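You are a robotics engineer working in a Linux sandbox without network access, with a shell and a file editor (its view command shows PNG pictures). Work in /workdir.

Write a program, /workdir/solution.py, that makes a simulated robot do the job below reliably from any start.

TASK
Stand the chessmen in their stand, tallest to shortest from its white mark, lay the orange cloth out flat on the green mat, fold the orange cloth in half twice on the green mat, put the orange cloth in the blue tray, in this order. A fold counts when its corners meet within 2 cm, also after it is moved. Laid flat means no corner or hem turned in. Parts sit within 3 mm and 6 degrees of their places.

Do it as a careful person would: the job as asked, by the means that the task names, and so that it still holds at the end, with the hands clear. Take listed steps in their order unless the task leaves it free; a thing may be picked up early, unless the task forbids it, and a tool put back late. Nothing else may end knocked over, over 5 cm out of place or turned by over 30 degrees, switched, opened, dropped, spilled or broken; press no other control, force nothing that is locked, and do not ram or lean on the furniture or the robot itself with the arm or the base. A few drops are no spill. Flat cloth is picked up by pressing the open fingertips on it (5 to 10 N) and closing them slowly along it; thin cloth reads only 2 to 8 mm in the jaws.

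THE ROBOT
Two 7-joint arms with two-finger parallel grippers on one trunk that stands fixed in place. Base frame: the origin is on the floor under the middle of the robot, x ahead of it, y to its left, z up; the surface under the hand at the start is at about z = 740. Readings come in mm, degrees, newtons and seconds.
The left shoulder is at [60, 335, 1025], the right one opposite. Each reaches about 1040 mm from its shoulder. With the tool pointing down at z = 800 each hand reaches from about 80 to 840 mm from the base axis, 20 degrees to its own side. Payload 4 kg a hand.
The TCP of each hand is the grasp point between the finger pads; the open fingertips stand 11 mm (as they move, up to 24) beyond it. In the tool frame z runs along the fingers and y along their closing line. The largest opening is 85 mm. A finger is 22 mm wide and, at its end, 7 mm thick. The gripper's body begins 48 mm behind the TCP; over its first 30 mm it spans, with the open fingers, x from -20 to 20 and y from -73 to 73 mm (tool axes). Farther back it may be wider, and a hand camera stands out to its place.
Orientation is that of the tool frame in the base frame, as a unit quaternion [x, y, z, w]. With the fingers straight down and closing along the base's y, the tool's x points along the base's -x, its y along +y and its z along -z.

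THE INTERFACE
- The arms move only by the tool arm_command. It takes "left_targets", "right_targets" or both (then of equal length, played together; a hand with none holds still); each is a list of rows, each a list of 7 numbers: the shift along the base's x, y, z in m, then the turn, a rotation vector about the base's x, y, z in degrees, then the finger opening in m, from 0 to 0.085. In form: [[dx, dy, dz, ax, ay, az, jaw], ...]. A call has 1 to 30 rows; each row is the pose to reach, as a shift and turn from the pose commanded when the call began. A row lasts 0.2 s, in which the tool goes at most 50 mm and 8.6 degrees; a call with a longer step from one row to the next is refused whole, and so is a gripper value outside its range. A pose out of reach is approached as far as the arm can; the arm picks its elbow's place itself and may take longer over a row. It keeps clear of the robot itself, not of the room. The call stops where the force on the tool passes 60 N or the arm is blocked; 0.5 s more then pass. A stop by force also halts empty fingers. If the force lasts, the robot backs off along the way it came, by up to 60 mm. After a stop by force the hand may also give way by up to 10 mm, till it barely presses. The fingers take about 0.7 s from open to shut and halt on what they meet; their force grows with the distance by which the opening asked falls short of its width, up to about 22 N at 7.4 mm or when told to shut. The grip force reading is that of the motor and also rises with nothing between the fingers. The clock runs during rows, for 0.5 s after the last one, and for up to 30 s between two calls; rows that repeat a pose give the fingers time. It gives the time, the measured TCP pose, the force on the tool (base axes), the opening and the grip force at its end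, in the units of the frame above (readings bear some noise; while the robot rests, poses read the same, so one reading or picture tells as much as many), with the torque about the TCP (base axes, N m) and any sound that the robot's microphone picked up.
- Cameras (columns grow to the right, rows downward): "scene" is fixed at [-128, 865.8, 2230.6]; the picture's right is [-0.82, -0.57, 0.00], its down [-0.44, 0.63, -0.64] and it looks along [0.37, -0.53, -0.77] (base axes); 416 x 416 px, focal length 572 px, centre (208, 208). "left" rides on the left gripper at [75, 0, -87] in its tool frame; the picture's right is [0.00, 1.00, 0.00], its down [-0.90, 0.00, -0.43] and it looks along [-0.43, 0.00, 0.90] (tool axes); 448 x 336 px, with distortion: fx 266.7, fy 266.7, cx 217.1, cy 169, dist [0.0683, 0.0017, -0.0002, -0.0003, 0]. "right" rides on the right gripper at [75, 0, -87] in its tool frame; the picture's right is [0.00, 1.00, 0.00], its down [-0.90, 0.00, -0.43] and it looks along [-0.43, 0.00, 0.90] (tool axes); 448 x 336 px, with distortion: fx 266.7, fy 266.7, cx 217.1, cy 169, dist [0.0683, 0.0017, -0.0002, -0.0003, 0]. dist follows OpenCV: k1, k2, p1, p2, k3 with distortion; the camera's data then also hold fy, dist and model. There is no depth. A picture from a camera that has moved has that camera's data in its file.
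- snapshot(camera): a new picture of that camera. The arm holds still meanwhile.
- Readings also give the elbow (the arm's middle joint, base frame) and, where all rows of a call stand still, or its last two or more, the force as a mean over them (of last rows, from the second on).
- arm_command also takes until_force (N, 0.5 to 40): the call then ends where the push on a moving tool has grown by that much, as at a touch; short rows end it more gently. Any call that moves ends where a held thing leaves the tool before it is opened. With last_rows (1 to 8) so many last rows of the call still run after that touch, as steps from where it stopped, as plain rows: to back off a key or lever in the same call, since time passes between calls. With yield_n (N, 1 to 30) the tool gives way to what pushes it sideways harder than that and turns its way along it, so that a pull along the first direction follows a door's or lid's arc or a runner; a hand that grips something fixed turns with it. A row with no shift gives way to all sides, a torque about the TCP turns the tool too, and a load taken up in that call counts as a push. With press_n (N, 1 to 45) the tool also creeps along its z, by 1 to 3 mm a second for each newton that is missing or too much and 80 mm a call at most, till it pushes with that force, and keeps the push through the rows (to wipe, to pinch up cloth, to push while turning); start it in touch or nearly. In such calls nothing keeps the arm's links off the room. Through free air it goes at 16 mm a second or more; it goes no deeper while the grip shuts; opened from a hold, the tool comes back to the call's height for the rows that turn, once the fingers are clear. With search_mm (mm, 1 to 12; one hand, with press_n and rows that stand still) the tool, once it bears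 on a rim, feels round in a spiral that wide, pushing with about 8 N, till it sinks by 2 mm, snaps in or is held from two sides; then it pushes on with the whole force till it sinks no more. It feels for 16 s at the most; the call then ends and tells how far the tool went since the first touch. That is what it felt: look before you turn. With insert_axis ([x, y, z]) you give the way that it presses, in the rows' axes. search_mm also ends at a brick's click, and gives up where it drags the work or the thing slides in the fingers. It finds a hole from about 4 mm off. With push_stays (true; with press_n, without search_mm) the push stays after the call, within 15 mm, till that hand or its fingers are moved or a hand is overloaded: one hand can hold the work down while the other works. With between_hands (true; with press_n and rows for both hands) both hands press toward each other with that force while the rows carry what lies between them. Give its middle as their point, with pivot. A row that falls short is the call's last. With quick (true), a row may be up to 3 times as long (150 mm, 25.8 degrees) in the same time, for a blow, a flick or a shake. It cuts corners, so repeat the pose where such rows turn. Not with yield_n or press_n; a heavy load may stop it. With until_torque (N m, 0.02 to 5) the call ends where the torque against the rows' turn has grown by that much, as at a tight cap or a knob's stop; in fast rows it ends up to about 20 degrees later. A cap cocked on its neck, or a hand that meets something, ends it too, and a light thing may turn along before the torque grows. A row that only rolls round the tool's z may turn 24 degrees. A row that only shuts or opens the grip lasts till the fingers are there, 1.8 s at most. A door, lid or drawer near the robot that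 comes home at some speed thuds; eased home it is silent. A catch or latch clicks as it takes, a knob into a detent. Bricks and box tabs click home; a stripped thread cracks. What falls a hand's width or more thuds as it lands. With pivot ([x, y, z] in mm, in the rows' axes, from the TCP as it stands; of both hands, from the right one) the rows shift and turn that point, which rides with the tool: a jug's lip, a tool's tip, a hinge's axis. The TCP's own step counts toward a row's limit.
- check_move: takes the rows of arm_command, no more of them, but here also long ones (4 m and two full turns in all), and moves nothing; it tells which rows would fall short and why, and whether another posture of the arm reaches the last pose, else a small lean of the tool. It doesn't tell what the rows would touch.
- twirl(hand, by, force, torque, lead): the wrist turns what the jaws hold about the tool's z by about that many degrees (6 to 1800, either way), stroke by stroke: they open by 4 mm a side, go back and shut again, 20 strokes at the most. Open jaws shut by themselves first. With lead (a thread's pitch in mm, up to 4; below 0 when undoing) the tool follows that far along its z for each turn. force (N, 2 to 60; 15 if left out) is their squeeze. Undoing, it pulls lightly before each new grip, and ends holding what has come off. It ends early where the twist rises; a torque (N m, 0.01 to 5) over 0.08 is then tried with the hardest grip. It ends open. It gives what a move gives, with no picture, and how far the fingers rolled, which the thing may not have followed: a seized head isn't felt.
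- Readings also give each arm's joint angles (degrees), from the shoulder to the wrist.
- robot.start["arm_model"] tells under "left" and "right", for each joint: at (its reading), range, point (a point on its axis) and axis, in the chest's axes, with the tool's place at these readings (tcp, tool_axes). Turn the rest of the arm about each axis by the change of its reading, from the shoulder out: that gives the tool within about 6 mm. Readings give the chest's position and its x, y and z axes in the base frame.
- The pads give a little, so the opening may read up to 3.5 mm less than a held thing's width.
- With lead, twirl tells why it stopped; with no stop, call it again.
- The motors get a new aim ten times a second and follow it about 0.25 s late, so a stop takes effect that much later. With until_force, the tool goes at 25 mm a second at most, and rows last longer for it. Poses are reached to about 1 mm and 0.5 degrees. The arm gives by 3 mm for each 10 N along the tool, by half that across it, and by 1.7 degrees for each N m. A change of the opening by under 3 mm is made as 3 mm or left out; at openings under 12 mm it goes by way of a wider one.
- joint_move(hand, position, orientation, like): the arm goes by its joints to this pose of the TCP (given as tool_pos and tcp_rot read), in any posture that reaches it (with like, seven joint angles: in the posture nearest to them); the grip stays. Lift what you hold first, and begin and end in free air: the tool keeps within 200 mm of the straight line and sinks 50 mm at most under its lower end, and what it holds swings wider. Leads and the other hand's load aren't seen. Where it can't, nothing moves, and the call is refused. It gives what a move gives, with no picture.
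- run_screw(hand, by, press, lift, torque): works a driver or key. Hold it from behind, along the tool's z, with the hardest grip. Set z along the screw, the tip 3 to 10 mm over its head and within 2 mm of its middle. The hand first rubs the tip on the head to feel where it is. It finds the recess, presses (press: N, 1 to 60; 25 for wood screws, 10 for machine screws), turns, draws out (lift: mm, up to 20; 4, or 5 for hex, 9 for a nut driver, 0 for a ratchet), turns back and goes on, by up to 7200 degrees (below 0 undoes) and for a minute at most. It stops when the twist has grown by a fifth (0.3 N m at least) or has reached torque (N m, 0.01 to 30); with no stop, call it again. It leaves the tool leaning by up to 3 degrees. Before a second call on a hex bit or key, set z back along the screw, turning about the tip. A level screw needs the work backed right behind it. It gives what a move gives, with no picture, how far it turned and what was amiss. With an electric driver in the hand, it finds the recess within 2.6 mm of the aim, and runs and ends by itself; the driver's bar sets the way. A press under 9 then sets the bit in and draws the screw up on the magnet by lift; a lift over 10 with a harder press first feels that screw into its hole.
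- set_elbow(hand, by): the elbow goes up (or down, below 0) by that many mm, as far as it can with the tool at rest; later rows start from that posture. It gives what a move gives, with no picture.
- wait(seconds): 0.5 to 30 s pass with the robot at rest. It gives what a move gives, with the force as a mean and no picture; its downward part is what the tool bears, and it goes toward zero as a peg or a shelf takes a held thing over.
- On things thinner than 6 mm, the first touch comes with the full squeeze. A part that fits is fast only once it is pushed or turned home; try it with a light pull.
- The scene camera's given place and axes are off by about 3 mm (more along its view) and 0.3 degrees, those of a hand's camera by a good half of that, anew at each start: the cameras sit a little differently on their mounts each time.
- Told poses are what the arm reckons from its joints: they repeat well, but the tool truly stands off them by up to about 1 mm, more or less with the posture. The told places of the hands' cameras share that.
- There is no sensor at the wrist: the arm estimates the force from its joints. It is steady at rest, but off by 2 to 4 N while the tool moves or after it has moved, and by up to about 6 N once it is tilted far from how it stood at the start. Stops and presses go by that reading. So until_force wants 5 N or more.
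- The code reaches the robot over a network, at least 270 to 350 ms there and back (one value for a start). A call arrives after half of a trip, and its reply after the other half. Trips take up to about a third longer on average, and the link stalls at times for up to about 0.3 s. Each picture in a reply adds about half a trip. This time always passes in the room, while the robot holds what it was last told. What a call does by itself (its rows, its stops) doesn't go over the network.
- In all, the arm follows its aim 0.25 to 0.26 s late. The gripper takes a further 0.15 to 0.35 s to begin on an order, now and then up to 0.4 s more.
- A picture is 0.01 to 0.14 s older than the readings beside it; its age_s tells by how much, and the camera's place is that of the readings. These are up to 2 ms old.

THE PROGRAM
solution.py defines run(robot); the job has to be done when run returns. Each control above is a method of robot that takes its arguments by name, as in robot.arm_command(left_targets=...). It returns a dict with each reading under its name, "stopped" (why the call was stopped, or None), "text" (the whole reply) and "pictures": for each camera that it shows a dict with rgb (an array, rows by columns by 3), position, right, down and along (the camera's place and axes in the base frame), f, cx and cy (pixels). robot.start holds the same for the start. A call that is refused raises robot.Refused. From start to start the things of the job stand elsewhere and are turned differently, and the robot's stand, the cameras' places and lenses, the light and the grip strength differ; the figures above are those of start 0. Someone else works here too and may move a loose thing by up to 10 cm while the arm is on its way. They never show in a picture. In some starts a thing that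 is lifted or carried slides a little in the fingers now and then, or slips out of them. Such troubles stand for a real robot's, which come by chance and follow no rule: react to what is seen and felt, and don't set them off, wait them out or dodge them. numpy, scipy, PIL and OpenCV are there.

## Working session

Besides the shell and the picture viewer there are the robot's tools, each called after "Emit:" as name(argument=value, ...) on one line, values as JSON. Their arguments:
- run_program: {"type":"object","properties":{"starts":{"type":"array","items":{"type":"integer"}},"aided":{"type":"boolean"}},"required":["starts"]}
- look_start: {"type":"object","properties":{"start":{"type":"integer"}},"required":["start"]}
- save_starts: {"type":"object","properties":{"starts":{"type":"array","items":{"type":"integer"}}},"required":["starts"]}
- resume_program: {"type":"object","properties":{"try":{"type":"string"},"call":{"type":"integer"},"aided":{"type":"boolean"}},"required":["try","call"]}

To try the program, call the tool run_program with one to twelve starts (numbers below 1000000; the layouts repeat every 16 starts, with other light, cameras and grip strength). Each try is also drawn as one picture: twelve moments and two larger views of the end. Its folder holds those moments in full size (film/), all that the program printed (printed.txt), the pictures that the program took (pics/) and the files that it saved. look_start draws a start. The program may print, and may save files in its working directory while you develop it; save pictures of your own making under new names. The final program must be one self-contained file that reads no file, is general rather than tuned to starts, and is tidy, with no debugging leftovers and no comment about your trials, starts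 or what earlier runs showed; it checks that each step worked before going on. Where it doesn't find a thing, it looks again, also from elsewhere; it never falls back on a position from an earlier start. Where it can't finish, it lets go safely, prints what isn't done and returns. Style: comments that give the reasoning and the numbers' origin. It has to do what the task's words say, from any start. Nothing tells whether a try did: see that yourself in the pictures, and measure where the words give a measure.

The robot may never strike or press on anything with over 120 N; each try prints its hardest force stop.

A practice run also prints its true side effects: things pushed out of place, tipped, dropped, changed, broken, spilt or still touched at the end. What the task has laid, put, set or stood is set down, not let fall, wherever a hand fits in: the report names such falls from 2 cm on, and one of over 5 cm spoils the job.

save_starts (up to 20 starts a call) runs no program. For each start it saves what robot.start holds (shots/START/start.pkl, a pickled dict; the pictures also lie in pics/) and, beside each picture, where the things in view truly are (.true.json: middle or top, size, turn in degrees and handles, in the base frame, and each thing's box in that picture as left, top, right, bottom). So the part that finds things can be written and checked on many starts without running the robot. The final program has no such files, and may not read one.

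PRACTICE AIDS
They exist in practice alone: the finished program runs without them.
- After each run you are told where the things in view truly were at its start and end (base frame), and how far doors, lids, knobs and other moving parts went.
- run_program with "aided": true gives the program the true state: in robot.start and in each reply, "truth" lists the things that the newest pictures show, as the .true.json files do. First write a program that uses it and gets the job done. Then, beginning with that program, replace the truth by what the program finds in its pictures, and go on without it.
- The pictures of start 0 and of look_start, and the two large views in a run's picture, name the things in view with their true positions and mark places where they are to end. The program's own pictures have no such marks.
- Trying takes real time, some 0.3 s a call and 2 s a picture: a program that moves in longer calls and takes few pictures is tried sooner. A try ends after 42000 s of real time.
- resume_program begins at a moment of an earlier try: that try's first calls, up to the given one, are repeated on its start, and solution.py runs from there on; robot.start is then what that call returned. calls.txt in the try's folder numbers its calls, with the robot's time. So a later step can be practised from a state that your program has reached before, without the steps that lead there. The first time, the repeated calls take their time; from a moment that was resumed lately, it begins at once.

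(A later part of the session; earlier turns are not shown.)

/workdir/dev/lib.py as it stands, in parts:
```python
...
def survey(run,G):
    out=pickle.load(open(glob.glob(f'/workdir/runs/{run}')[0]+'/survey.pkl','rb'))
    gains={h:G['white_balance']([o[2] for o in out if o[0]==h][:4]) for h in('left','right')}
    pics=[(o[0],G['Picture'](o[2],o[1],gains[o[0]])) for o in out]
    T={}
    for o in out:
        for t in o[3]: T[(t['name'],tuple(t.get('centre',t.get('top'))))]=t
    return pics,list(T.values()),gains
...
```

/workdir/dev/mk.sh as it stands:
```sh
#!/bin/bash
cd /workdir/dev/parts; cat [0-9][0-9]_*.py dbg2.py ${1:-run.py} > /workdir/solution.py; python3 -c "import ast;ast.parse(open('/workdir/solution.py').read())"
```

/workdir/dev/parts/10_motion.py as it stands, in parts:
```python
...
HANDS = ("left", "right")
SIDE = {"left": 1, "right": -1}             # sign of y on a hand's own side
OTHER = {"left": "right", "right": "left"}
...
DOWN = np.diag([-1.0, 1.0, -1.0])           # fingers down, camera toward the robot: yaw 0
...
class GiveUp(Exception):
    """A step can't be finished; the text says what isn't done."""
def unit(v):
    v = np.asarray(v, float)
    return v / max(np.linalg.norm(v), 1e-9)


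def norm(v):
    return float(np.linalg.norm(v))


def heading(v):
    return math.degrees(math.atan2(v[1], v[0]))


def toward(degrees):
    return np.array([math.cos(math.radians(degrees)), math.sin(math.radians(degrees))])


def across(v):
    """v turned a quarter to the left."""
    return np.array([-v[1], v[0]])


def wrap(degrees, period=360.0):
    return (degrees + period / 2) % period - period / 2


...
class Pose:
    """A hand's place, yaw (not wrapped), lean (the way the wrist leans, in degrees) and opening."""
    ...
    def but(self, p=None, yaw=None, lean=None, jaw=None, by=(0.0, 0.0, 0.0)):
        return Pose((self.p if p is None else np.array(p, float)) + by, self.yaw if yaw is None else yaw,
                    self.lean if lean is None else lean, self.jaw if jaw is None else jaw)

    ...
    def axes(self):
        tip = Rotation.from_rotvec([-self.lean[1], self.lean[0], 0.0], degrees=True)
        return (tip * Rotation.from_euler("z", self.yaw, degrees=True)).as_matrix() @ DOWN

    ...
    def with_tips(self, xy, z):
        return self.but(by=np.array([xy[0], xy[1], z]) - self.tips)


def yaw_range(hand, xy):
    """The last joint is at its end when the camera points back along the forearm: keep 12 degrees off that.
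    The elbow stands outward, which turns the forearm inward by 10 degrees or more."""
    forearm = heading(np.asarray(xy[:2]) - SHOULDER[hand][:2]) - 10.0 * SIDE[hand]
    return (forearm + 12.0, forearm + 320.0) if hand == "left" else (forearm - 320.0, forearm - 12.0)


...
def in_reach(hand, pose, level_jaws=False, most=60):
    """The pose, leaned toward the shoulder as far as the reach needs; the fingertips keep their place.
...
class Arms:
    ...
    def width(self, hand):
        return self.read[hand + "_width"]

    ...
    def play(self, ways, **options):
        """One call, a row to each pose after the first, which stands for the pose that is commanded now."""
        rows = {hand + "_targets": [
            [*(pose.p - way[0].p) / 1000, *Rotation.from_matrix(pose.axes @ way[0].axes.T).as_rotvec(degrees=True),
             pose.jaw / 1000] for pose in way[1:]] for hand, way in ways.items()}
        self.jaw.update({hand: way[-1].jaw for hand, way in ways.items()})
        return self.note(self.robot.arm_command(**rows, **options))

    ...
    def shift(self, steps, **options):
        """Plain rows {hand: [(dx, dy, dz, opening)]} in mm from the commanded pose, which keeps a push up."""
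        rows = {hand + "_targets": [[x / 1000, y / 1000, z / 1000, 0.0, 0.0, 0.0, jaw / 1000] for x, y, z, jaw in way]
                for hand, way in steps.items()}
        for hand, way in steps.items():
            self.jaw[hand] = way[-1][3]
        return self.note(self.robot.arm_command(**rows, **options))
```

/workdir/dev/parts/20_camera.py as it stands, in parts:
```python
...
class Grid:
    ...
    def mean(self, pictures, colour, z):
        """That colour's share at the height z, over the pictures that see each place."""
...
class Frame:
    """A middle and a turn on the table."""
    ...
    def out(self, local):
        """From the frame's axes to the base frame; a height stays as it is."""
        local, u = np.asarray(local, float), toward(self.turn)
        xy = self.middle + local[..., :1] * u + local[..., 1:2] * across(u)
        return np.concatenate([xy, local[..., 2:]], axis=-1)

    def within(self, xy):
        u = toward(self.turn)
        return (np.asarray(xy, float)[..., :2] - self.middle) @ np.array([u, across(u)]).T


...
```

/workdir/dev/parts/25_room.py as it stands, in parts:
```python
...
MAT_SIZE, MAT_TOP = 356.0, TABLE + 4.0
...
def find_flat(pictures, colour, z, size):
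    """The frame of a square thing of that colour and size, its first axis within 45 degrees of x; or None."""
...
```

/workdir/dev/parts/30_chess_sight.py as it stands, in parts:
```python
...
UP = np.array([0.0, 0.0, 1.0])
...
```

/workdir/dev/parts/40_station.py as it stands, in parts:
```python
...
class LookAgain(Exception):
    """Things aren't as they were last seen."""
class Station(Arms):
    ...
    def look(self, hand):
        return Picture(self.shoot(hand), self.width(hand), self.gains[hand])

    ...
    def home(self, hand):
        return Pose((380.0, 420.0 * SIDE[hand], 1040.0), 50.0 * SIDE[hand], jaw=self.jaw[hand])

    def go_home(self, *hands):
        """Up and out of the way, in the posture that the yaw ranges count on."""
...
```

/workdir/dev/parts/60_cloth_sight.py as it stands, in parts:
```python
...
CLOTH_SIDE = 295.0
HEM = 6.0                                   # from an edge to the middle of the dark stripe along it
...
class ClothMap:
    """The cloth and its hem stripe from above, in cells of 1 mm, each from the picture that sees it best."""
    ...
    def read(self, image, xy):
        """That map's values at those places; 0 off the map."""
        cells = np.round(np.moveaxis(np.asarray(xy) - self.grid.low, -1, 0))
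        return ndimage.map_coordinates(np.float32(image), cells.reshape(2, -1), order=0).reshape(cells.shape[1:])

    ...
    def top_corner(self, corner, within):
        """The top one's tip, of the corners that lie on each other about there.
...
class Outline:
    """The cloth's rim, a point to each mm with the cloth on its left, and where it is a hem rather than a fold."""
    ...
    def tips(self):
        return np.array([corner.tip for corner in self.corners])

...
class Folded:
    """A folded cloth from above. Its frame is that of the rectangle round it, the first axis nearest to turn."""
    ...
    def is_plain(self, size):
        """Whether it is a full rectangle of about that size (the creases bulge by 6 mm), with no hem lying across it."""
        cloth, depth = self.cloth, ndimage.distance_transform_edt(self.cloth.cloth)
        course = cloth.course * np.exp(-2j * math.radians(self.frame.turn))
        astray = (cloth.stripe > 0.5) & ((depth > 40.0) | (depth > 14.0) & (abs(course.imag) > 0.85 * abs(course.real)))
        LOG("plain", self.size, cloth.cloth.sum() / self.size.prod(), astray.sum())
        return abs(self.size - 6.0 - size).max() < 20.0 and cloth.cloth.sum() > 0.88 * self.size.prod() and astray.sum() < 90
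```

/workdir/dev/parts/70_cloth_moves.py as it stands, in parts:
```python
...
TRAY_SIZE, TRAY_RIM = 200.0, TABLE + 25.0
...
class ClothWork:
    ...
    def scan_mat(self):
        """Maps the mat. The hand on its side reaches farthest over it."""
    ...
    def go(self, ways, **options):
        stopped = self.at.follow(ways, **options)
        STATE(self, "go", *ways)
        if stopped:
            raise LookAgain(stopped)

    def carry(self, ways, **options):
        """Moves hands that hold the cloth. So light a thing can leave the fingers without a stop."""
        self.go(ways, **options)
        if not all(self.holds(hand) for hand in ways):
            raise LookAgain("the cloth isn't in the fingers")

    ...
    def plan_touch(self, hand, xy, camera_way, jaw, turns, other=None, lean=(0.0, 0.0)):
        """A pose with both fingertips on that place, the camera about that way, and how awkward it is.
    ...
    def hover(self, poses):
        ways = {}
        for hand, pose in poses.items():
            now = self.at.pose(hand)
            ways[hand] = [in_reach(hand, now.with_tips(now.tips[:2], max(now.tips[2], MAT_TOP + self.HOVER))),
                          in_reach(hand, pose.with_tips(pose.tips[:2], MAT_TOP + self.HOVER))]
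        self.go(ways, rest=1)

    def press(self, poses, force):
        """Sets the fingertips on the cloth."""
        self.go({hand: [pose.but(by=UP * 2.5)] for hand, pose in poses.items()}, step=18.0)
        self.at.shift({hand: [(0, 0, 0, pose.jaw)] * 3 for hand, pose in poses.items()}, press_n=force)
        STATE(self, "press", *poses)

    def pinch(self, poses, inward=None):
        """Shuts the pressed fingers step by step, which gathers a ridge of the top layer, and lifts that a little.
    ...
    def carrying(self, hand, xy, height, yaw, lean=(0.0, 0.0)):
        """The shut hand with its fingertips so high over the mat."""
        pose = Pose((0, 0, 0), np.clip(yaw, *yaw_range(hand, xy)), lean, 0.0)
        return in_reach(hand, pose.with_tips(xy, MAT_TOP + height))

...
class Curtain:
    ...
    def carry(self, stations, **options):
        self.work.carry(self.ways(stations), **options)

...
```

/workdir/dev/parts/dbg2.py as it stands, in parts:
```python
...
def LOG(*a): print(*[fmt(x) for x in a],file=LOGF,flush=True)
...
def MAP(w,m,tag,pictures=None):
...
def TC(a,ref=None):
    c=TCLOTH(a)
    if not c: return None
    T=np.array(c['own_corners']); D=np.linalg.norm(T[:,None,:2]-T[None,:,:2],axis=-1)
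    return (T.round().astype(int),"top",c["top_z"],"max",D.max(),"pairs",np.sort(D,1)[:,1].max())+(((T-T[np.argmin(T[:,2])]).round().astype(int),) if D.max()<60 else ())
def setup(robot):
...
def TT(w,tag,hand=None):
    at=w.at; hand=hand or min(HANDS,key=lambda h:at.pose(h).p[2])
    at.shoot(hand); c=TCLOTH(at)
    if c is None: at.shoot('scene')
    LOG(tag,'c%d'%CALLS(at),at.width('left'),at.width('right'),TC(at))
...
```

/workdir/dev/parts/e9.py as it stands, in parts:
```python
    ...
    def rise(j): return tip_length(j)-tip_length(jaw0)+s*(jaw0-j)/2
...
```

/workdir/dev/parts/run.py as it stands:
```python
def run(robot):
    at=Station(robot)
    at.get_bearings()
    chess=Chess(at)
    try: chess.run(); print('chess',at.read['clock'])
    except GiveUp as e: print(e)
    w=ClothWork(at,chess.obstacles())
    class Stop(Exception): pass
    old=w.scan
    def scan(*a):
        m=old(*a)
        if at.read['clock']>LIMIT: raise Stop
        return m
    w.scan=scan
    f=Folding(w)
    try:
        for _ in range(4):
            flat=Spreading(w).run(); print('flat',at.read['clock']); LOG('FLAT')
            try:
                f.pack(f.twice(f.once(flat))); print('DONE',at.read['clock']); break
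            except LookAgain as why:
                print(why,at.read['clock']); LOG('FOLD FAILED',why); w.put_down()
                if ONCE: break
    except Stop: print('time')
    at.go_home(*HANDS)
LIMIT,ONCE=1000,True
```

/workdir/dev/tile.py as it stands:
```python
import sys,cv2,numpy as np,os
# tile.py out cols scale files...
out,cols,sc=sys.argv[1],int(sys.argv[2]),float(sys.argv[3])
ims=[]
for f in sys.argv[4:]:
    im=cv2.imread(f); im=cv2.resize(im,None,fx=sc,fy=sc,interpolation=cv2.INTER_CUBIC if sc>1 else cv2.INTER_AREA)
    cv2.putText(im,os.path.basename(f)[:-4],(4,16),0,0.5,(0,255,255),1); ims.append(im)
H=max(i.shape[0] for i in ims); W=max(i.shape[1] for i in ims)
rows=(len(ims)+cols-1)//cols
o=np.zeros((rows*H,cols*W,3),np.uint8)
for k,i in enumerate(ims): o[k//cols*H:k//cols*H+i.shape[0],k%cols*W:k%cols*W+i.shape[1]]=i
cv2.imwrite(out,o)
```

View /workdir/dev/v.png

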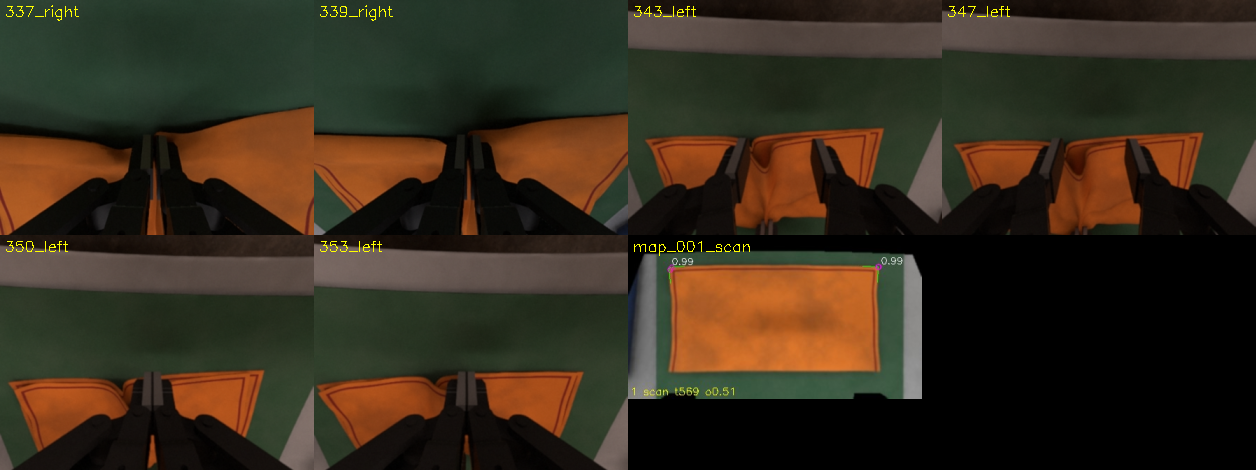

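```bash
cd /workdir && cp dev/parts/85_fold.py dev/old_85_fold_c.py && cat > dev/parts/85_fold.py <<'E'


# ---- Steps 3 and 4: the folds, and the way into the tray

class Folding:
    """For each fold, both hands lift the cloth by its middle line, so that the halves hang alike, and lay it down
    with that crease ahead. The first crease ends far from the robot, the second on the right."""
    HALF = CLOTH_SIDE / 2
    # The way down: how far before its end, the fingertips' height, and the wrists' forward lean. 132 mm hang below
    # the fingers. The hems brush the mat first, which turns both halves back; the lean lays the crease flat.
    DESCENT = ((200.0, 138.0, 0.0), (150.0, 120.0, 5.0), (100.0, 90.0, 20.0), (60.0, 52.0, 35.0), (30.0, 26.0, 45.0),
               (0.0, 12.0, 45.0))
    OVERLAP = 6.5                           # of a pad on the lower layer's hem: enough to hold it by

    def __init__(self, work):
        self.work, self.at = work, work.at

    def look_at(self, frame):
        self.at.go_home("left")
        cloth = self.work.scan("right", frame.middle - (105.0, 170.0), frame.middle + (95.0, 170.0))
        if cloth.cut_off:
            raise LookAgain("the cloth isn't where it was laid")
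        return Folded(cloth, frame.turn)

    def plan(self, hand, xy, camera_way, jaw, other=None):
        pose, cost = self.work.plan_touch(hand, xy, camera_way, jaw, {0: 0.0}, other)
        LOG("plan", hand, xy, cost)
        if cost > 15.0:
            raise LookAgain("there is no room for the hand")
        return pose

    def withdraw(self, *hands):
        """Opens just enough, and draws the leaning fingers back along themselves."""
        self.at.shift({hand: [(*self.at.pose(hand).axes[:, 2] * -back, 22.0) for back in (0, 0, 0, 10, 25, 40, 70)]
                       for hand in hands})

    def drape(self, poses, ends, way):
        """Lifts the pinched middle line and lays it, going that way, till the fingertips are at those ends."""
        work = self.work
        lifted = {hand: self.at.pose(hand) for hand in HANDS}
        work.carry({hand: [in_reach(hand, pose.with_tips(pose.tips[:2], MAT_TOP + 150.0))]
                    for hand, pose in lifted.items()}, step=25.0, rest=1)
        TT(work, "UP", "right")  # DEBUG
        ways = {hand: [in_reach(hand, pose.but(lean=pose.lean + way * lean, jaw=0.0)
                                .with_tips(ends[hand] - way * back, MAT_TOP + height))
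                       for back, height, lean in self.DESCENT] for hand, pose in poses.items()}
        work.carry({hand: way[:1] for hand, way in ways.items()}, step=20.0, rest=3)
        work.carry({hand: way[1:] for hand, way in ways.items()}, step=20.0, rest=1)
        TT(work, "DOWN", "right")  # DEBUG
        self.withdraw(*HANDS)
        TT(work, "LET GO", "right")  # DEBUG

    def once(self, flat):
        work, mat = self.work, self.at.mat
        edges = dict(zip(HANDS, (flat.tips[:2].mean(axis=0), flat.tips[2:].mean(axis=0))))
        line, span = unit(edges["left"] - edges["right"]), norm(edges["left"] - edges["right"]) - 2 * Outline.HOLD
        poses = {hand: self.plan(hand, edges[hand] - SIDE[hand] * line * Outline.HOLD, SIDE[hand] * line,
                                 work.PINCH_JAW, self.at.home(OTHER[hand])) for hand in HANDS}
        work.hover(poses)
        work.pinch(poses)
        # On the mat's near half, the second fold is in both hands' reach and clear of the leaflet.
        frame = Frame(mat.out((-45.0, -7.0)), mat.turn)
        turned = {hand: pose.but(yaw=pose.yaw + mat.turn + 90.0 - heading(line), lean=(0.0, 0.0))
                  for hand, pose in poses.items()}
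        self.drape(turned, {hand: frame.out((65.0, SIDE[hand] * span / 2)) for hand in HANDS}, toward(mat.turn))
        half = self.look_at(frame)
        self.judge(half, (-1, 1), (-1, -1))  # DEBUG
        if not half.is_plain((self.HALF, CLOTH_SIDE)):
            raise LookAgain("the first fold isn't neat")
        return half

    def judge(self, folded, *which):  # DEBUG
        for x, y in which:  # DEBUG
            corner = folded.corner(x, y)  # DEBUG
            try: top = folded.cloth.top_corner(corner, 40.0)  # DEBUG
            except LookAgain: top = None  # DEBUG
            LOG("JUDGE", corner.tip, top, folded.size, folded.frame.turn, TC(self.at))  # DEBUG

    def draw_back(self, crease, way, by):
        """Draws the top layer toward the crease by about that much, into a pleat. The far finger holds the cloth
        in place meanwhile: the hand follows the closing jaws by half their way."""
        work = self.work
        pose = self.plan("right", crease - way * 36.0, across(way), 50.0, self.at.home("left"))
        work.hover({"right": pose})
        work.press({"right": pose}, 8.0)
        drawn = np.arange(4.0, by + 1.0, 4.0)
        self.at.shift({"right": [(*way * (part - lag) / 2, 0.0, 50.0 - part) for part in drawn for lag in (4.0, 0.0)]},
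                      press_n=8.0)
        self.at.shift({"right": [(0.0, 0.0, 5.0, 50.0 - drawn[-1])] * 2 + [(0.0, 0.0, z, 50.0) for z in (5, 5, 30, 60)]})
        TT(work, "BACK", "right")  # DEBUG
        work.go({"right": [in_reach("right", Pose((*crease + (30.0, -170.0), 930.0), pose.yaw - 90.0, jaw=50.0))]})

    def bared_hem(self, hem):
        """The middle of the lower layer's hem, from close by, and how much of that layer is bare where the pads
        will stand. hem is a frame at that middle, its first axis pointing into the cloth."""
        pose = self.plan("left", hem.out((-20.0, 0.0)), -toward(hem.turn), 44.0)
        self.work.hover({"left": pose})
        self.work.go({"left": [pose.but(by=UP * 30.0)]}, rest=1)
        picture = self.at.look("left")
        close = ClothMap([picture], hem.middle - (50.0, 100.0), hem.middle + (70.0, 100.0))
        MAP(self.work, close, "hem", [picture])
        depth, aside = np.moveaxis(hem.within(close.grid.xy), -1, 0)
        edges, tops = [], []
        for side in (-1, 1):
            strip = (abs(aside - side * 23.0) < 7.0) & (depth < 45.0)
            if not (strip & close.cloth).any() or not (strip & (close.stripe > 0.4)).any():
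                raise LookAgain("the hem isn't where it was")
            edges.append(np.percentile(depth[strip & close.cloth], 1.0) - 3.0)        # the map trims it by 3 mm
            tops.append(np.percentile(depth[strip & (close.stripe > 0.4)], 85.0) - HEM)
        LOG("BARED", edges, tops)
        return Frame(hem.out((np.mean(edges), 0.0)), hem.turn), min(tops) - np.mean(edges)

    def take_lower_hem(self, hem, crease):
        """A pinch takes the top layer only, and the lower one would fall open. So its hem is bared first; held
        there by the left hand, it bears the top layer like a saddle."""
        work, way, by = self.work, toward(hem.turn), 24.0
        for _ in range(4):
            if by:
                self.at.go_home("left")
                self.draw_back(crease, way, by)
            hem, bare = self.bared_hem(hem)
            by = 12.0 if bare < self.OVERLAP + 2.0 else 0.0
            if by:
                continue
            pose = self.plan("left", hem.out((self.OVERLAP - 11.0, 0.0)), -way, 44.0)
            work.go({"left": [pose.but(by=UP * 20.0)]}, rest=1)
            work.press({"left": pose}, 7.0)
            self.at.shift({"left": [(0, 0, 0, jaw) for jaw in (36.0, 26.0, 14.0, 0.0, 0.0, 0.0)]}, press_n=7.0)
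            self.at.shift({"left": [(0, 0, z, 0.0) for z in (3.0, 3.0, 6.0, 6.0)]})
            TT(work, "PINCHED H", "left")  # DEBUG
            if self.at.width("left") > 1.4:
                return
            work.go({"left": [pose.but(by=UP * 30.0)]}, rest=3)
        raise LookAgain("the lower layer's hem wasn't taken")

    def twice(self, half):
        work, mat, way = self.work, self.at.mat, toward(half.frame.turn)
        hem, crease = ((half.corner(x, 1).tip + half.corner(x, -1).tip) / 2 for x in (-1, 1))
        self.take_lower_hem(Frame(hem, half.frame.turn), crease)
        # The hands stand 140 mm apart: the left one leans away to make room for the right one.
        left = self.at.pose("left")
        left = left.but(lean=-way * 18.0).with_tips(left.tips[:2], MAT_TOP + 5.0)
        work.carry({"left": [left]})
        right = self.plan("right", crease - way * 12.0, way, work.PINCH_JAW)
        work.hover({"right": right})
        work.pinch({"right": right})
        TT(work, "PINCHED C", "right")  # DEBUG
        # Both hands reach best about 60 mm right of the robot's middle; the packet has to end on the mat.
        onward = np.clip(crease[1] + 60.0, *half.frame.within(crease)[1] - half.frame.within(mat.middle)[1] + (20.0, 55.0))
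        poses = {"left": left, "right": right}
        self.drape(poses, {hand: pose.tips[:2] - across(way) * onward for hand, pose in poses.items()}, -across(way))
        work.go({hand: [in_reach(hand, self.at.pose(hand).but(lean=pose.lean, by=(0.0, 120.0 * SIDE[hand], 120.0)))]
                 for hand, pose in poses.items()})
        packet = self.look_at(Frame(half.frame.out((0.0, 65.0 - onward)), half.frame.turn))
        self.judge(packet, (-1, 1))  # DEBUG
        self.close_up(packet.corner(-1, 1).tip, 30.0)  # DEBUG
        if not packet.is_plain(self.HALF):
            raise LookAgain("the second fold isn't neat")
        return packet

    def close_up(self, xy, height):  # DEBUG
        for yaw in (0.0, -90.0):  # DEBUG
            pose = in_reach("right", Pose((0, 0, 0), np.clip(yaw, *yaw_range("right", xy))).with_tips(xy + toward(yaw) * 35.0, MAT_TOP + height))  # DEBUG
            self.work.hover({"right": pose}); self.work.go({"right": [pose]}, rest=1); picture = self.at.look("right")  # DEBUG
            MAP(self.work, ClothMap([picture], xy - 70.0, xy + 70.0), "stack", [picture])  # DEBUG
        self.work.rise("right")  # DEBUG

    def find_tray(self):
        for turn in range(3):
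            near = [(*self.work.tray.middle + (-40.0, 0.0), 0.0)] if self.work.tray and not turn else None
            tray = find_flat(self.at.survey("right", turn, near), blue, TRAY_RIM - 5.0, TRAY_SIZE)
            if tray is not None:
                self.work.tray = tray
                return tray
        raise GiveUp("the blue tray isn't in view")

    def scoop(self, corner):
        """Gathers 40 mm of the packet's closed corner with the right hand. The inner finger stands still on the four
        layers (3.5 mm), and the outer one sweeps over the mat: the hand is tilted so that both touch."""
        work, inward = self.work, corner.inward
        upright = self.plan("right", corner.inside(15.0), -across(inward), 50.0)

        def stance(jaw):
            tilt = min(math.asin(3.5 / (jaw + 7.0)), 0.1)
            pose = upright.but(lean=upright.lean - inward * math.degrees(tilt), jaw=jaw)
            return pose.with_tips(corner.inside(40.0 - jaw / 2), MAT_TOP + 3.5 - jaw * math.sin(tilt))

        way = [stance(50.0)]
        for jaw in np.arange(46.0, 13.0, -4.0):
            way += [way[-1].but(jaw=jaw), stance(jaw)]
        work.hover({"right": way[0]})
        work.press({"right": way[0]}, 10.0)
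        self.at.play({"right": way}, press_n=10.0)
        self.at.shift({"right": [(0, 0, 0, 0.0)] * 3}, press_n=10.0)
        self.at.shift({"right": [(*inward * 0.6 * z, z, 0.0) for z in (3.0, 3.0, 8.0, 16.0, 28.0)]})
        TT(work, "PINCHED3", "right")  # DEBUG
        return upright.yaw

    def tow(self, corner, yaw, tray):
        """Draws the packet by that corner like a trailer, over the tray's far left corner and along its diagonal.
        Its rear, 115 mm behind the fingertips, runs on a curve and then straight; the hand keeps ahead of it."""
        work, start, end = self.work, -corner.inward, toward(max(tray.turn, -12.0) - 135.0)
        first, last = corner.inside(150.0), tray.middle - end * 135.0
        arm = norm(last - first) * 0.4
        handles = np.array([first, first + start * arm, last - end * arm, last])
        stations = []
        for t in np.linspace(0.0, 1.0, 9)[1:]:
            rear = np.array([(1 - t) ** 3, 3 * t * (1 - t) ** 2, 3 * t * t * (1 - t), t ** 3]) @ handles
            way = unit(np.array([(1 - t) ** 2, 2 * t * (1 - t), t * t]) @ np.diff(handles, axis=0))
            stations.append((rear + way * 115.0, 50.0, way))
        stations += [(tray.middle + end * ahead, height, end) for ahead, height in ((48.0, 34.0), (78.0, 14.0))]
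        poses = [work.carrying("right", xy, height, yaw + wrap(heading(way) - heading(start)), way * 30.0)
                 for xy, height, way in stations]
        work.carry({"right": poses[:5]}, step=20.0)
        TT(work, "OVER3", "right")  # DEBUG
        work.carry({"right": poses[5:]}, step=15.0, rest=1)
        TT(work, "DOWN3", "right")  # DEBUG
        self.withdraw("right")
        TT(work, "LET GO3", "right")  # DEBUG

    def pack(self, packet):
        """All four layers meet at the closed corner: drawn from there, they keep their places on each other."""
        tray, corner = self.find_tray(), packet.corner(1, -1)
        LOG("tray", tray.middle, tray.turn)
        self.tow(corner, self.scoop(corner), tray)
        packet = self.look_at(tray)
        self.judge(packet, (1, 1))  # DEBUG
        self.close_up(packet.corner(1, 1).tip, 50.0)  # DEBUG
        inside = tray.within(packet.cloth.points)
        LOG("IN TRAY", inside.min(axis=0), inside.max(axis=0), packet.frame.turn - tray.turn)
        if not packet.is_plain(self.HALF) or abs(inside).max() > TRAY_SIZE / 2 + 4.0:
            raise LookAgain("the cloth doesn't lie folded in the tray")
E
cat > dev/parts/r2.py <<'E'
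def run(robot):
    at,w=setup(robot); f=Folding(w)
    flat=Outline(w.scan_mat())
    try: f.pack(f.twice(f.once(flat))); print('DONE')
    except LookAgain as why: print(why); LOG('FAILED',why)
E
bash dev/mk.sh r2.py; python3 dev/undef.py
```

```text
(no output)
```

Emit:
resume_program(try="059_start58", call=250, aided=true)

```text
start 58: the program ran to its end; ended at 731 s after 105 calls; force stops 0; side effects: none; picture: runs/085_start58/film.png
truly, at the start (base frame, mm): walnut display stand middle [637.0, 287.0, 750.0], turned -81.0 degrees; brass king middle [475.0, 137.0, 780.0], turned -68.0 degrees; brass queen middle [476.0, 380.0, 775.0], turned 122.0 degrees; brass bishop middle [550.0, 230.0, 770.0], turned -24.0 degrees; brass rook middle [550.0, 143.0, 765.0], turned 138.0 degrees; brass pawn middle [481.0, 196.0, 761.0], turned 138.0 degrees; brass pawn middle [460.0, 331.0, 761.0], turned -12.0 degrees; orange cloth middle [835.0, -335.0, 758.0], its own corners [[755.0, -291.0, 749.0], [752.0, -386.0, 751.0], [935.0, -331.0, 741.0], [875.0, -206.0, 741.0]], 35% lying open; green mat top [612.0, -80.0, 744.0], turned 90.0 degrees; blue tray top [556.0, -390.0, 744.0], turned 85.0 degrees; blue tray middle [556.0, -390.0, 752.0], turned -95.0 degrees
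truly, at the end (base frame, mm): walnut display stand middle [637.0, 288.0, 750.0], turned -82.0 degrees; brass king middle [622.0, 392.0, 792.0], turned -52.0 degrees; brass queen middle [628.0, 350.0, 787.0], turned 142.0 degrees; brass bishop middle [634.0, 309.0, 782.0], turned -4.0 degrees; brass rook middle [640.0, 267.0, 777.0], turned 157.0 degrees; brass pawn middle [646.0, 226.0, 773.0], turned 155.0 degrees; brass pawn middle [652.0, 184.0, 773.0], turned 4.0 degrees; orange cloth middle [531.0, -369.0, 751.0], its own corners [[576.0, -294.0, 772.0], [579.0, -294.0, 776.0], [574.0, -294.0, 776.0], [570.0, -293.0, 769.0]], 26% lying open; green mat top [612.0, -80.0, 744.0], turned 90.0 degrees; blue tray top [556.0, -390.0, 744.0], turned 85.0 degrees; blue tray middle [556.0, -390.0, 752.0], turned -95.0 degrees
the cloth doesn't lie folded in the tray
```

```bash
cd /workdir && cat > dev/sm.sh <<'E'
#!/bin/bash
# sm.sh rundir... : the folding's key lines
for d in "$@"; do echo "== $d"; sed -n '/^FLAT/,$p;' $d/log.txt > /tmp/sm.txt; [ -s /tmp/sm.txt ] || cp $d/log.txt /tmp/sm.txt
grep -E "${R:-^(UP|DOWN|LET GO|BACK|BARED|PINCHED|OVER3|JUDGE|plain|IN TRAY|tray|FAILED|FOLD FAILED|MISSED)|>}" /tmp/sm.txt | cut -c1-${W:-200}; done
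E
chmod +x dev/sm.sh; d=$(ls -d runs/* | tail -1); dev/sm.sh $d; python3 dev/tile.py dev/v.png 4 0.8 $d/map_*.jpg
```

```text
== runs/085_start58
UP c522 2.40 2.40 [[[622 -241 764] [624 53 767] [602 53 764] [600 -243 765]] top 912.00 max 296.97 pairs 22.09]
DOWN c530 2.40 2.40 [[[505 -234 746] [507 62 745] [505 62 746] [505 -233 756]] top 778.00 max 296.01 pairs 2.00]
LET GO c534 22.30 22.30 [[[505 -234 746] [507 62 745] [506 61 746] [505 -233 757]] top 757.00 max 296.01 pairs 1.41]
JUDGE [506.5 59.2] [505.5 59. ] [147.7 296.5] -0.72 [[[505 -234 746] [507 62 745] [506 61 746] [505 -233 757]] top 757.00 max 296.01 pairs 1.41]
JUDGE [505.9 -234.7] [505.4 -234.9] [147.7 296.5] -0.72 [[[505 -234 746] [507 62 745] [506 61 746] [505 -233 757]] top 757.00 max 296.01 pairs 1.41]
plain [147.7 296.5] 0.98 0
BACK c580 22.30 49.90 [[[505 -234 748] [506 62 745] [508 51 747] [508 -218 757]] top 766.00 max 296.00 pairs 16.28]
BARED [-3.61 -3.85] [15.24 14.76]
PINCHED H c600 1.90 49.90 [[[492 -213 749] [493 40 745] [495 32 747] [497 -201 757]] top 781.00 max 253.00 pairs 13.00]
PINCHED C c618 1.90 6.80 [[[501 -214 747] [497 40 745] [500 35 747] [504 -202 757]] top 791.00 max 254.03 pairs 12.37]
UP c621 1.90 6.80 [[[491 -94 777] [495 -67 780] [494 -65 780] [495 -103 783]] top 925.00 max 38.01 pairs 9.85 [[0 0 0] [4 27 3] [3 29 3] [4 -9 6]]]
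DOWN c630 1.90 6.80 [[[492 20 746] [493 23 747] [496 25 748] [493 14 745]] top 781.00 max 11.40 pairs 6.08 [[-1 6 1] [0 9 2] [3 11 3] [0 0 0]]]
LET GO c633 22.10 22.10 [[[492 20 746] [493 24 748] [495 23 750] [493 14 745]] top 761.00 max 10.00 pairs 6.08 [[-1 6 1] [0 10 3] [2 9 5] [0 0 0]]]
JUDGE [493.3 23.7] [495.5 22.6] [148.5 154.8] 2.99 [[[492 20 746] [493 24 748] [495 23 750] [493 14 745]] top 761.00 max 10.00 pairs 6.08 [[-1 6 1] [0 10 3] [2 9 5] [0 0 0]]]
plain [148.5 154.8] 0.97 0
tray [554.5 -389.5] -5.20
PINCHED3 c692 22.10 4.80 [[[493 16 746] [494 21 748] [494 18 750] [494 11 745]] top 785.00 max 10.00 pairs 5.10 [[-1 5 1] [0 10 3] [0 7 5] [0 0 0]]]
OVER3 c696 22.10 4.80 [[[623 -181 746] [625 -177 748] [624 -181 750] [622 -186 745]] top 808.00 max 9.49 pairs 5.10 [[1 5 1] [3 9 3] [2 5 5] [0 0 0]]]
DOWN3 c703 22.10 4.80 [[[576 -294 772] [579 -294 776] [574 -294 776] [570 -293 769]] top 783.00 max 9.06 pairs 4.12 [[6 -1 3] [9 -1 7] [4 -1 7] [0 0 0]]]
LET GO3 c707 22.10 21.60 [[[576 -294 772] [579 -294 776] [574 -294 776] [570 -293 769]] top 783.00 max 9.06 pairs 4.12 [[6 -1 3] [9 -1 7] [4 -1 7] [0 0 0]]]
JUDGE [581.5 -284.8] [576.5 -285. ] [148.5 152.1] 15.20 [[[576 -294 772] [579 -294 776] [574 -294 776] [570 -293 769]] top 783.00 max 9.06 pairs 4.12 [[6 -1 3] [9 -1 7] [4 -1 7] [0 0 0]]]
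IN TRAY [-102.7 -78.6] [65.6 105.9] 20.40
plain [148.5 152.1] 0.91 1
FAILED the cloth doesn't lie folded in the tray
```

View /workdir/dev/v.png

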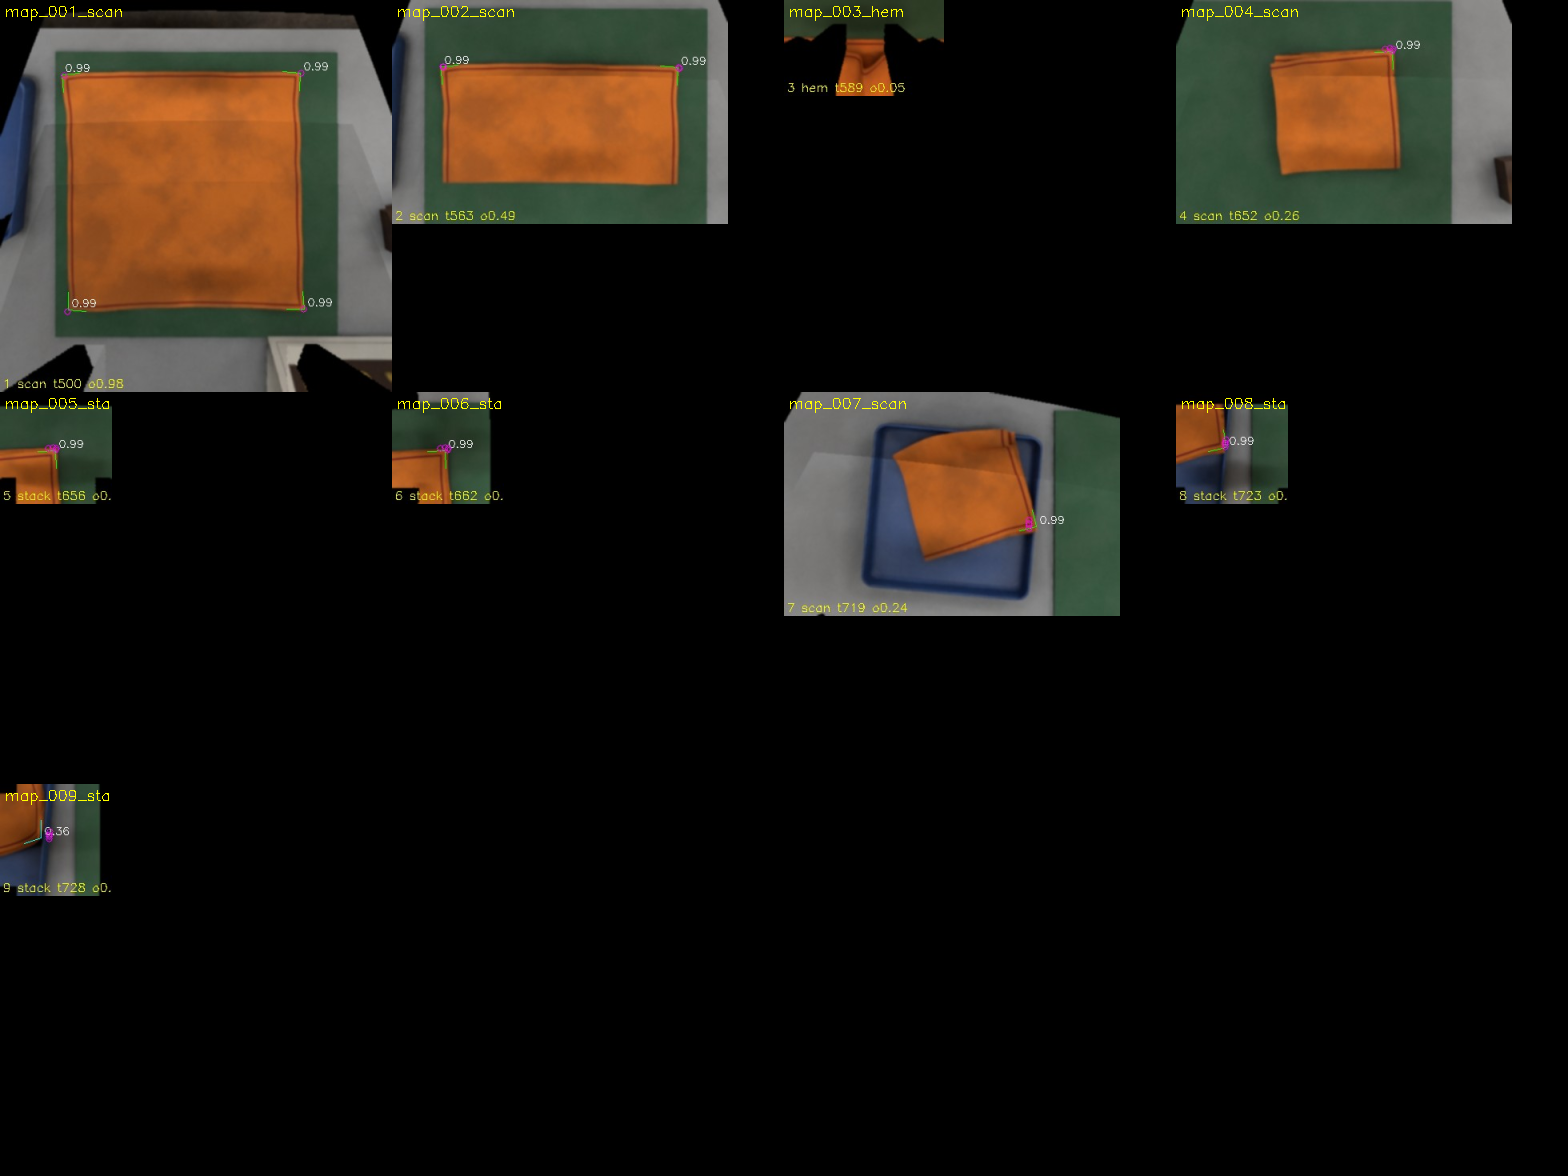

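```bash
cd /workdir && cat > /tmp/tr.py <<'E'
import numpy as np,math
def toward(d): return np.array([math.cos(math.radians(d)),math.sin(math.radians(d))])
def unit(v): return v/np.linalg.norm(v)
def heading(v): return math.degrees(math.atan2(v[1],v[0]))
def path(tip,inw,tray,turn,L=115,run=135,k=0.4,first_in=150):
    start,end=-inw,toward(max(turn,-12)-135); first,last=tip+inw*first_in,tray-end*run
    arm=np.linalg.norm(last-first)*k; H=np.array([first,first+start*arm,last-end*arm,last]); P=[tip+inw*55]
    for t in np.linspace(0,1,9)[1:]:
        r=np.array([(1-t)**3,3*t*(1-t)**2,3*t*t*(1-t),t**3])@H; w=unit(np.array([(1-t)**2,2*t*(1-t),t*t])@np.diff(H,axis=0)); P.append(r+w*L)
    return np.array(P+[tray+end*48,tray+end*78])
def sim(P,w0,L):
    r=P[0]-w0*L; out=[]
    for a,b in zip(P,P[1:]):
        for f in np.linspace(0,1,40):
            h=a+(b-a)*f; w=unit(h-r)
            if np.linalg.norm(h-r)>L: r=h-w*L
        out.append((heading(w),h-w*170))
    return out
tip=np.array([645.,-124]); inw=toward(138); tray=np.array([554.5,-389.5])
P=path(tip,inw,tray,-5.2); print(P.round())
for L in (115,140,160,175):
    o=sim(P,-inw,L); print(L,o[4][1].round(),o[-1][1].round(),round(o[-1][0]))
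P=np.array([[612,-96],[626,-110],[810,-210],[698,-270],[637,-322],[568,-380],[507,-431.]])
P[2]=(556,-390)+toward(-140)*(64-280)-toward(-50)*30
for L in (115,140,160,175):
    o=sim(P,toward(-45),L); print(L,o[3][1].round(),o[-1][1].round(),round(o[-1][0]))
E
python3 /tmp/tr.py; grep -B3 -E "^(OVER3|DOWN3)" runs/085_start58/log.txt | grep " go" | cut -c1-120; d=runs/085_start58; python3 dev/tile.py dev/v.png 4 0.8 $(ls $d/pics/*.png | tail -9 | head -6)
```

```text
[[ 604.  -87.]
 [ 653. -135.]
 [ 685. -173.]
 [ 711. -216.]
 [ 727. -262.]
 [ 724. -310.]
 [ 692. -353.]
 [ 633. -375.]
 [ 570. -377.]
 [ 518. -420.]
 [ 495. -439.]]
115 [ 663. -151.] [ 624. -329.] -140
140 [ 655. -154.] [ 613. -318.] -134
160 [ 649. -157.] [ 603. -309.] -130
175 [ 645. -159.] [ 595. -302.] -126
115 [ 662. -154.] [ 616. -301.] -130
140 [ 642. -152.] [ 604. -291.] -125
160 [ 629. -152.] [ 593. -284.] -120
175 [ 620. -153.] [ 585. -280.] -117
  go t696 r [726 -318 815] y-161 l30 F [0.5 0.2 1.9] w4.8
  go t703 r [486 -448 779] y-230 l30 F [0.5 1.2 0.2] w4.8
```

View /workdir/dev/v.png

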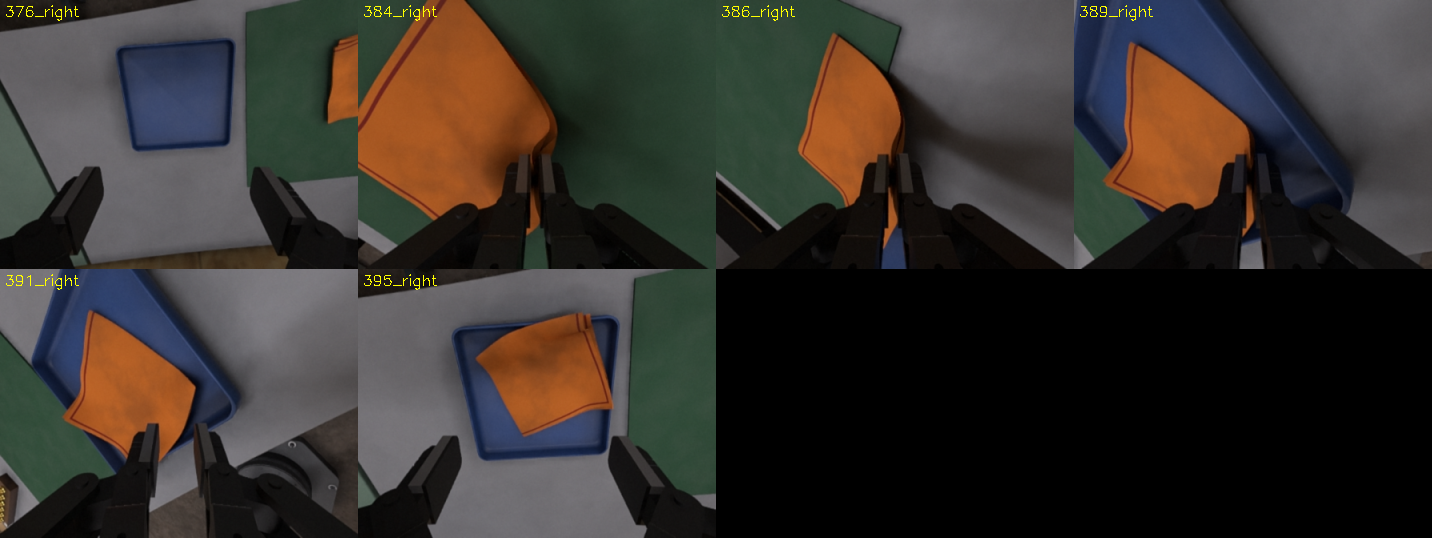

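```bash
cd /workdir && python3 - <<'E'
s=open('dev/parts/85_fold.py').read()
s=s.replace("stations.append((rear + way * 115.0, 50.0, way))","stations.append((rear + way * 125.0, 110.0 if t < 1 else 75.0, way))")
s=s.replace('''    def pack(self, packet):''','''    def lower_in(self, corner, yaw, tray):
        """Lifts the packet by that corner and lays it along the tray's diagonal. 175 mm hang below the fingers:
        the open corners brush the rim first, which turns them all back."""
        work, way = self.work, toward(tray.turn - 45.0)
        held, turned = self.at.pose("right").tips[:2], yaw + heading(way) - heading(-corner.inward)
        work.carry({"right": [work.carrying("right", held + corner.inward * back, height, yaw)
                              for back, height in ((10.0, 80.0), (50.0, 150.0), (90.0, 205.0))]}, step=20.0)
        poses = [work.carrying("right", tray.middle + way * ahead, height, turned, way * lean) for ahead, height, lean in
                 ((-190.0, 205.0, 0.0), (-170.0, 185.0, 0.0), (-90.0, 160.0, 10.0), (-20.0, 115.0, 20.0),
                  (40.0, 55.0, 30.0), (78.0, 14.0, 30.0))]
        work.carry({"right": poses[:1]}, step=20.0, rest=3)
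        TT(work, "OVER3 hang", "right")  # DEBUG
        work.carry({"right": poses[1:]}, step=15.0, rest=1)
        TT(work, "DOWN3", "right")  # DEBUG
        self.withdraw("right")
        TT(work, "LET GO3", "right")  # DEBUG

    def pack(self, packet):''')
s=s.replace('''        self.tow(corner, self.scoop(corner), tray)
        packet = self.look_at(tray)
        self.judge(packet, (1, 1))  # DEBUG
        self.close_up(packet.corner(1, 1).tip, 50.0)  # DEBUG
''','''        hang = round(abs(self.at.robot.start["right_joint angles"][0]) * 10) % 3 > 0
        (self.lower_in if hang else self.tow)(corner, self.scoop(corner), tray)
        packet = self.look_at(tray)
        self.judge(packet, (-1 if hang else 1, 1))  # DEBUG
        self.close_up(packet.corner(-1 if hang else 1, 1).tip, 50.0)  # DEBUG
''')
open('dev/parts/85_fold.py','w').write(s)
E
sed -i 's/^LIMIT,ONCE=1000,True/LIMIT,ONCE=1100,True/' dev/parts/run.py; bash dev/mk.sh run.py; python3 dev/undef.py
```

```text
(no output)
```

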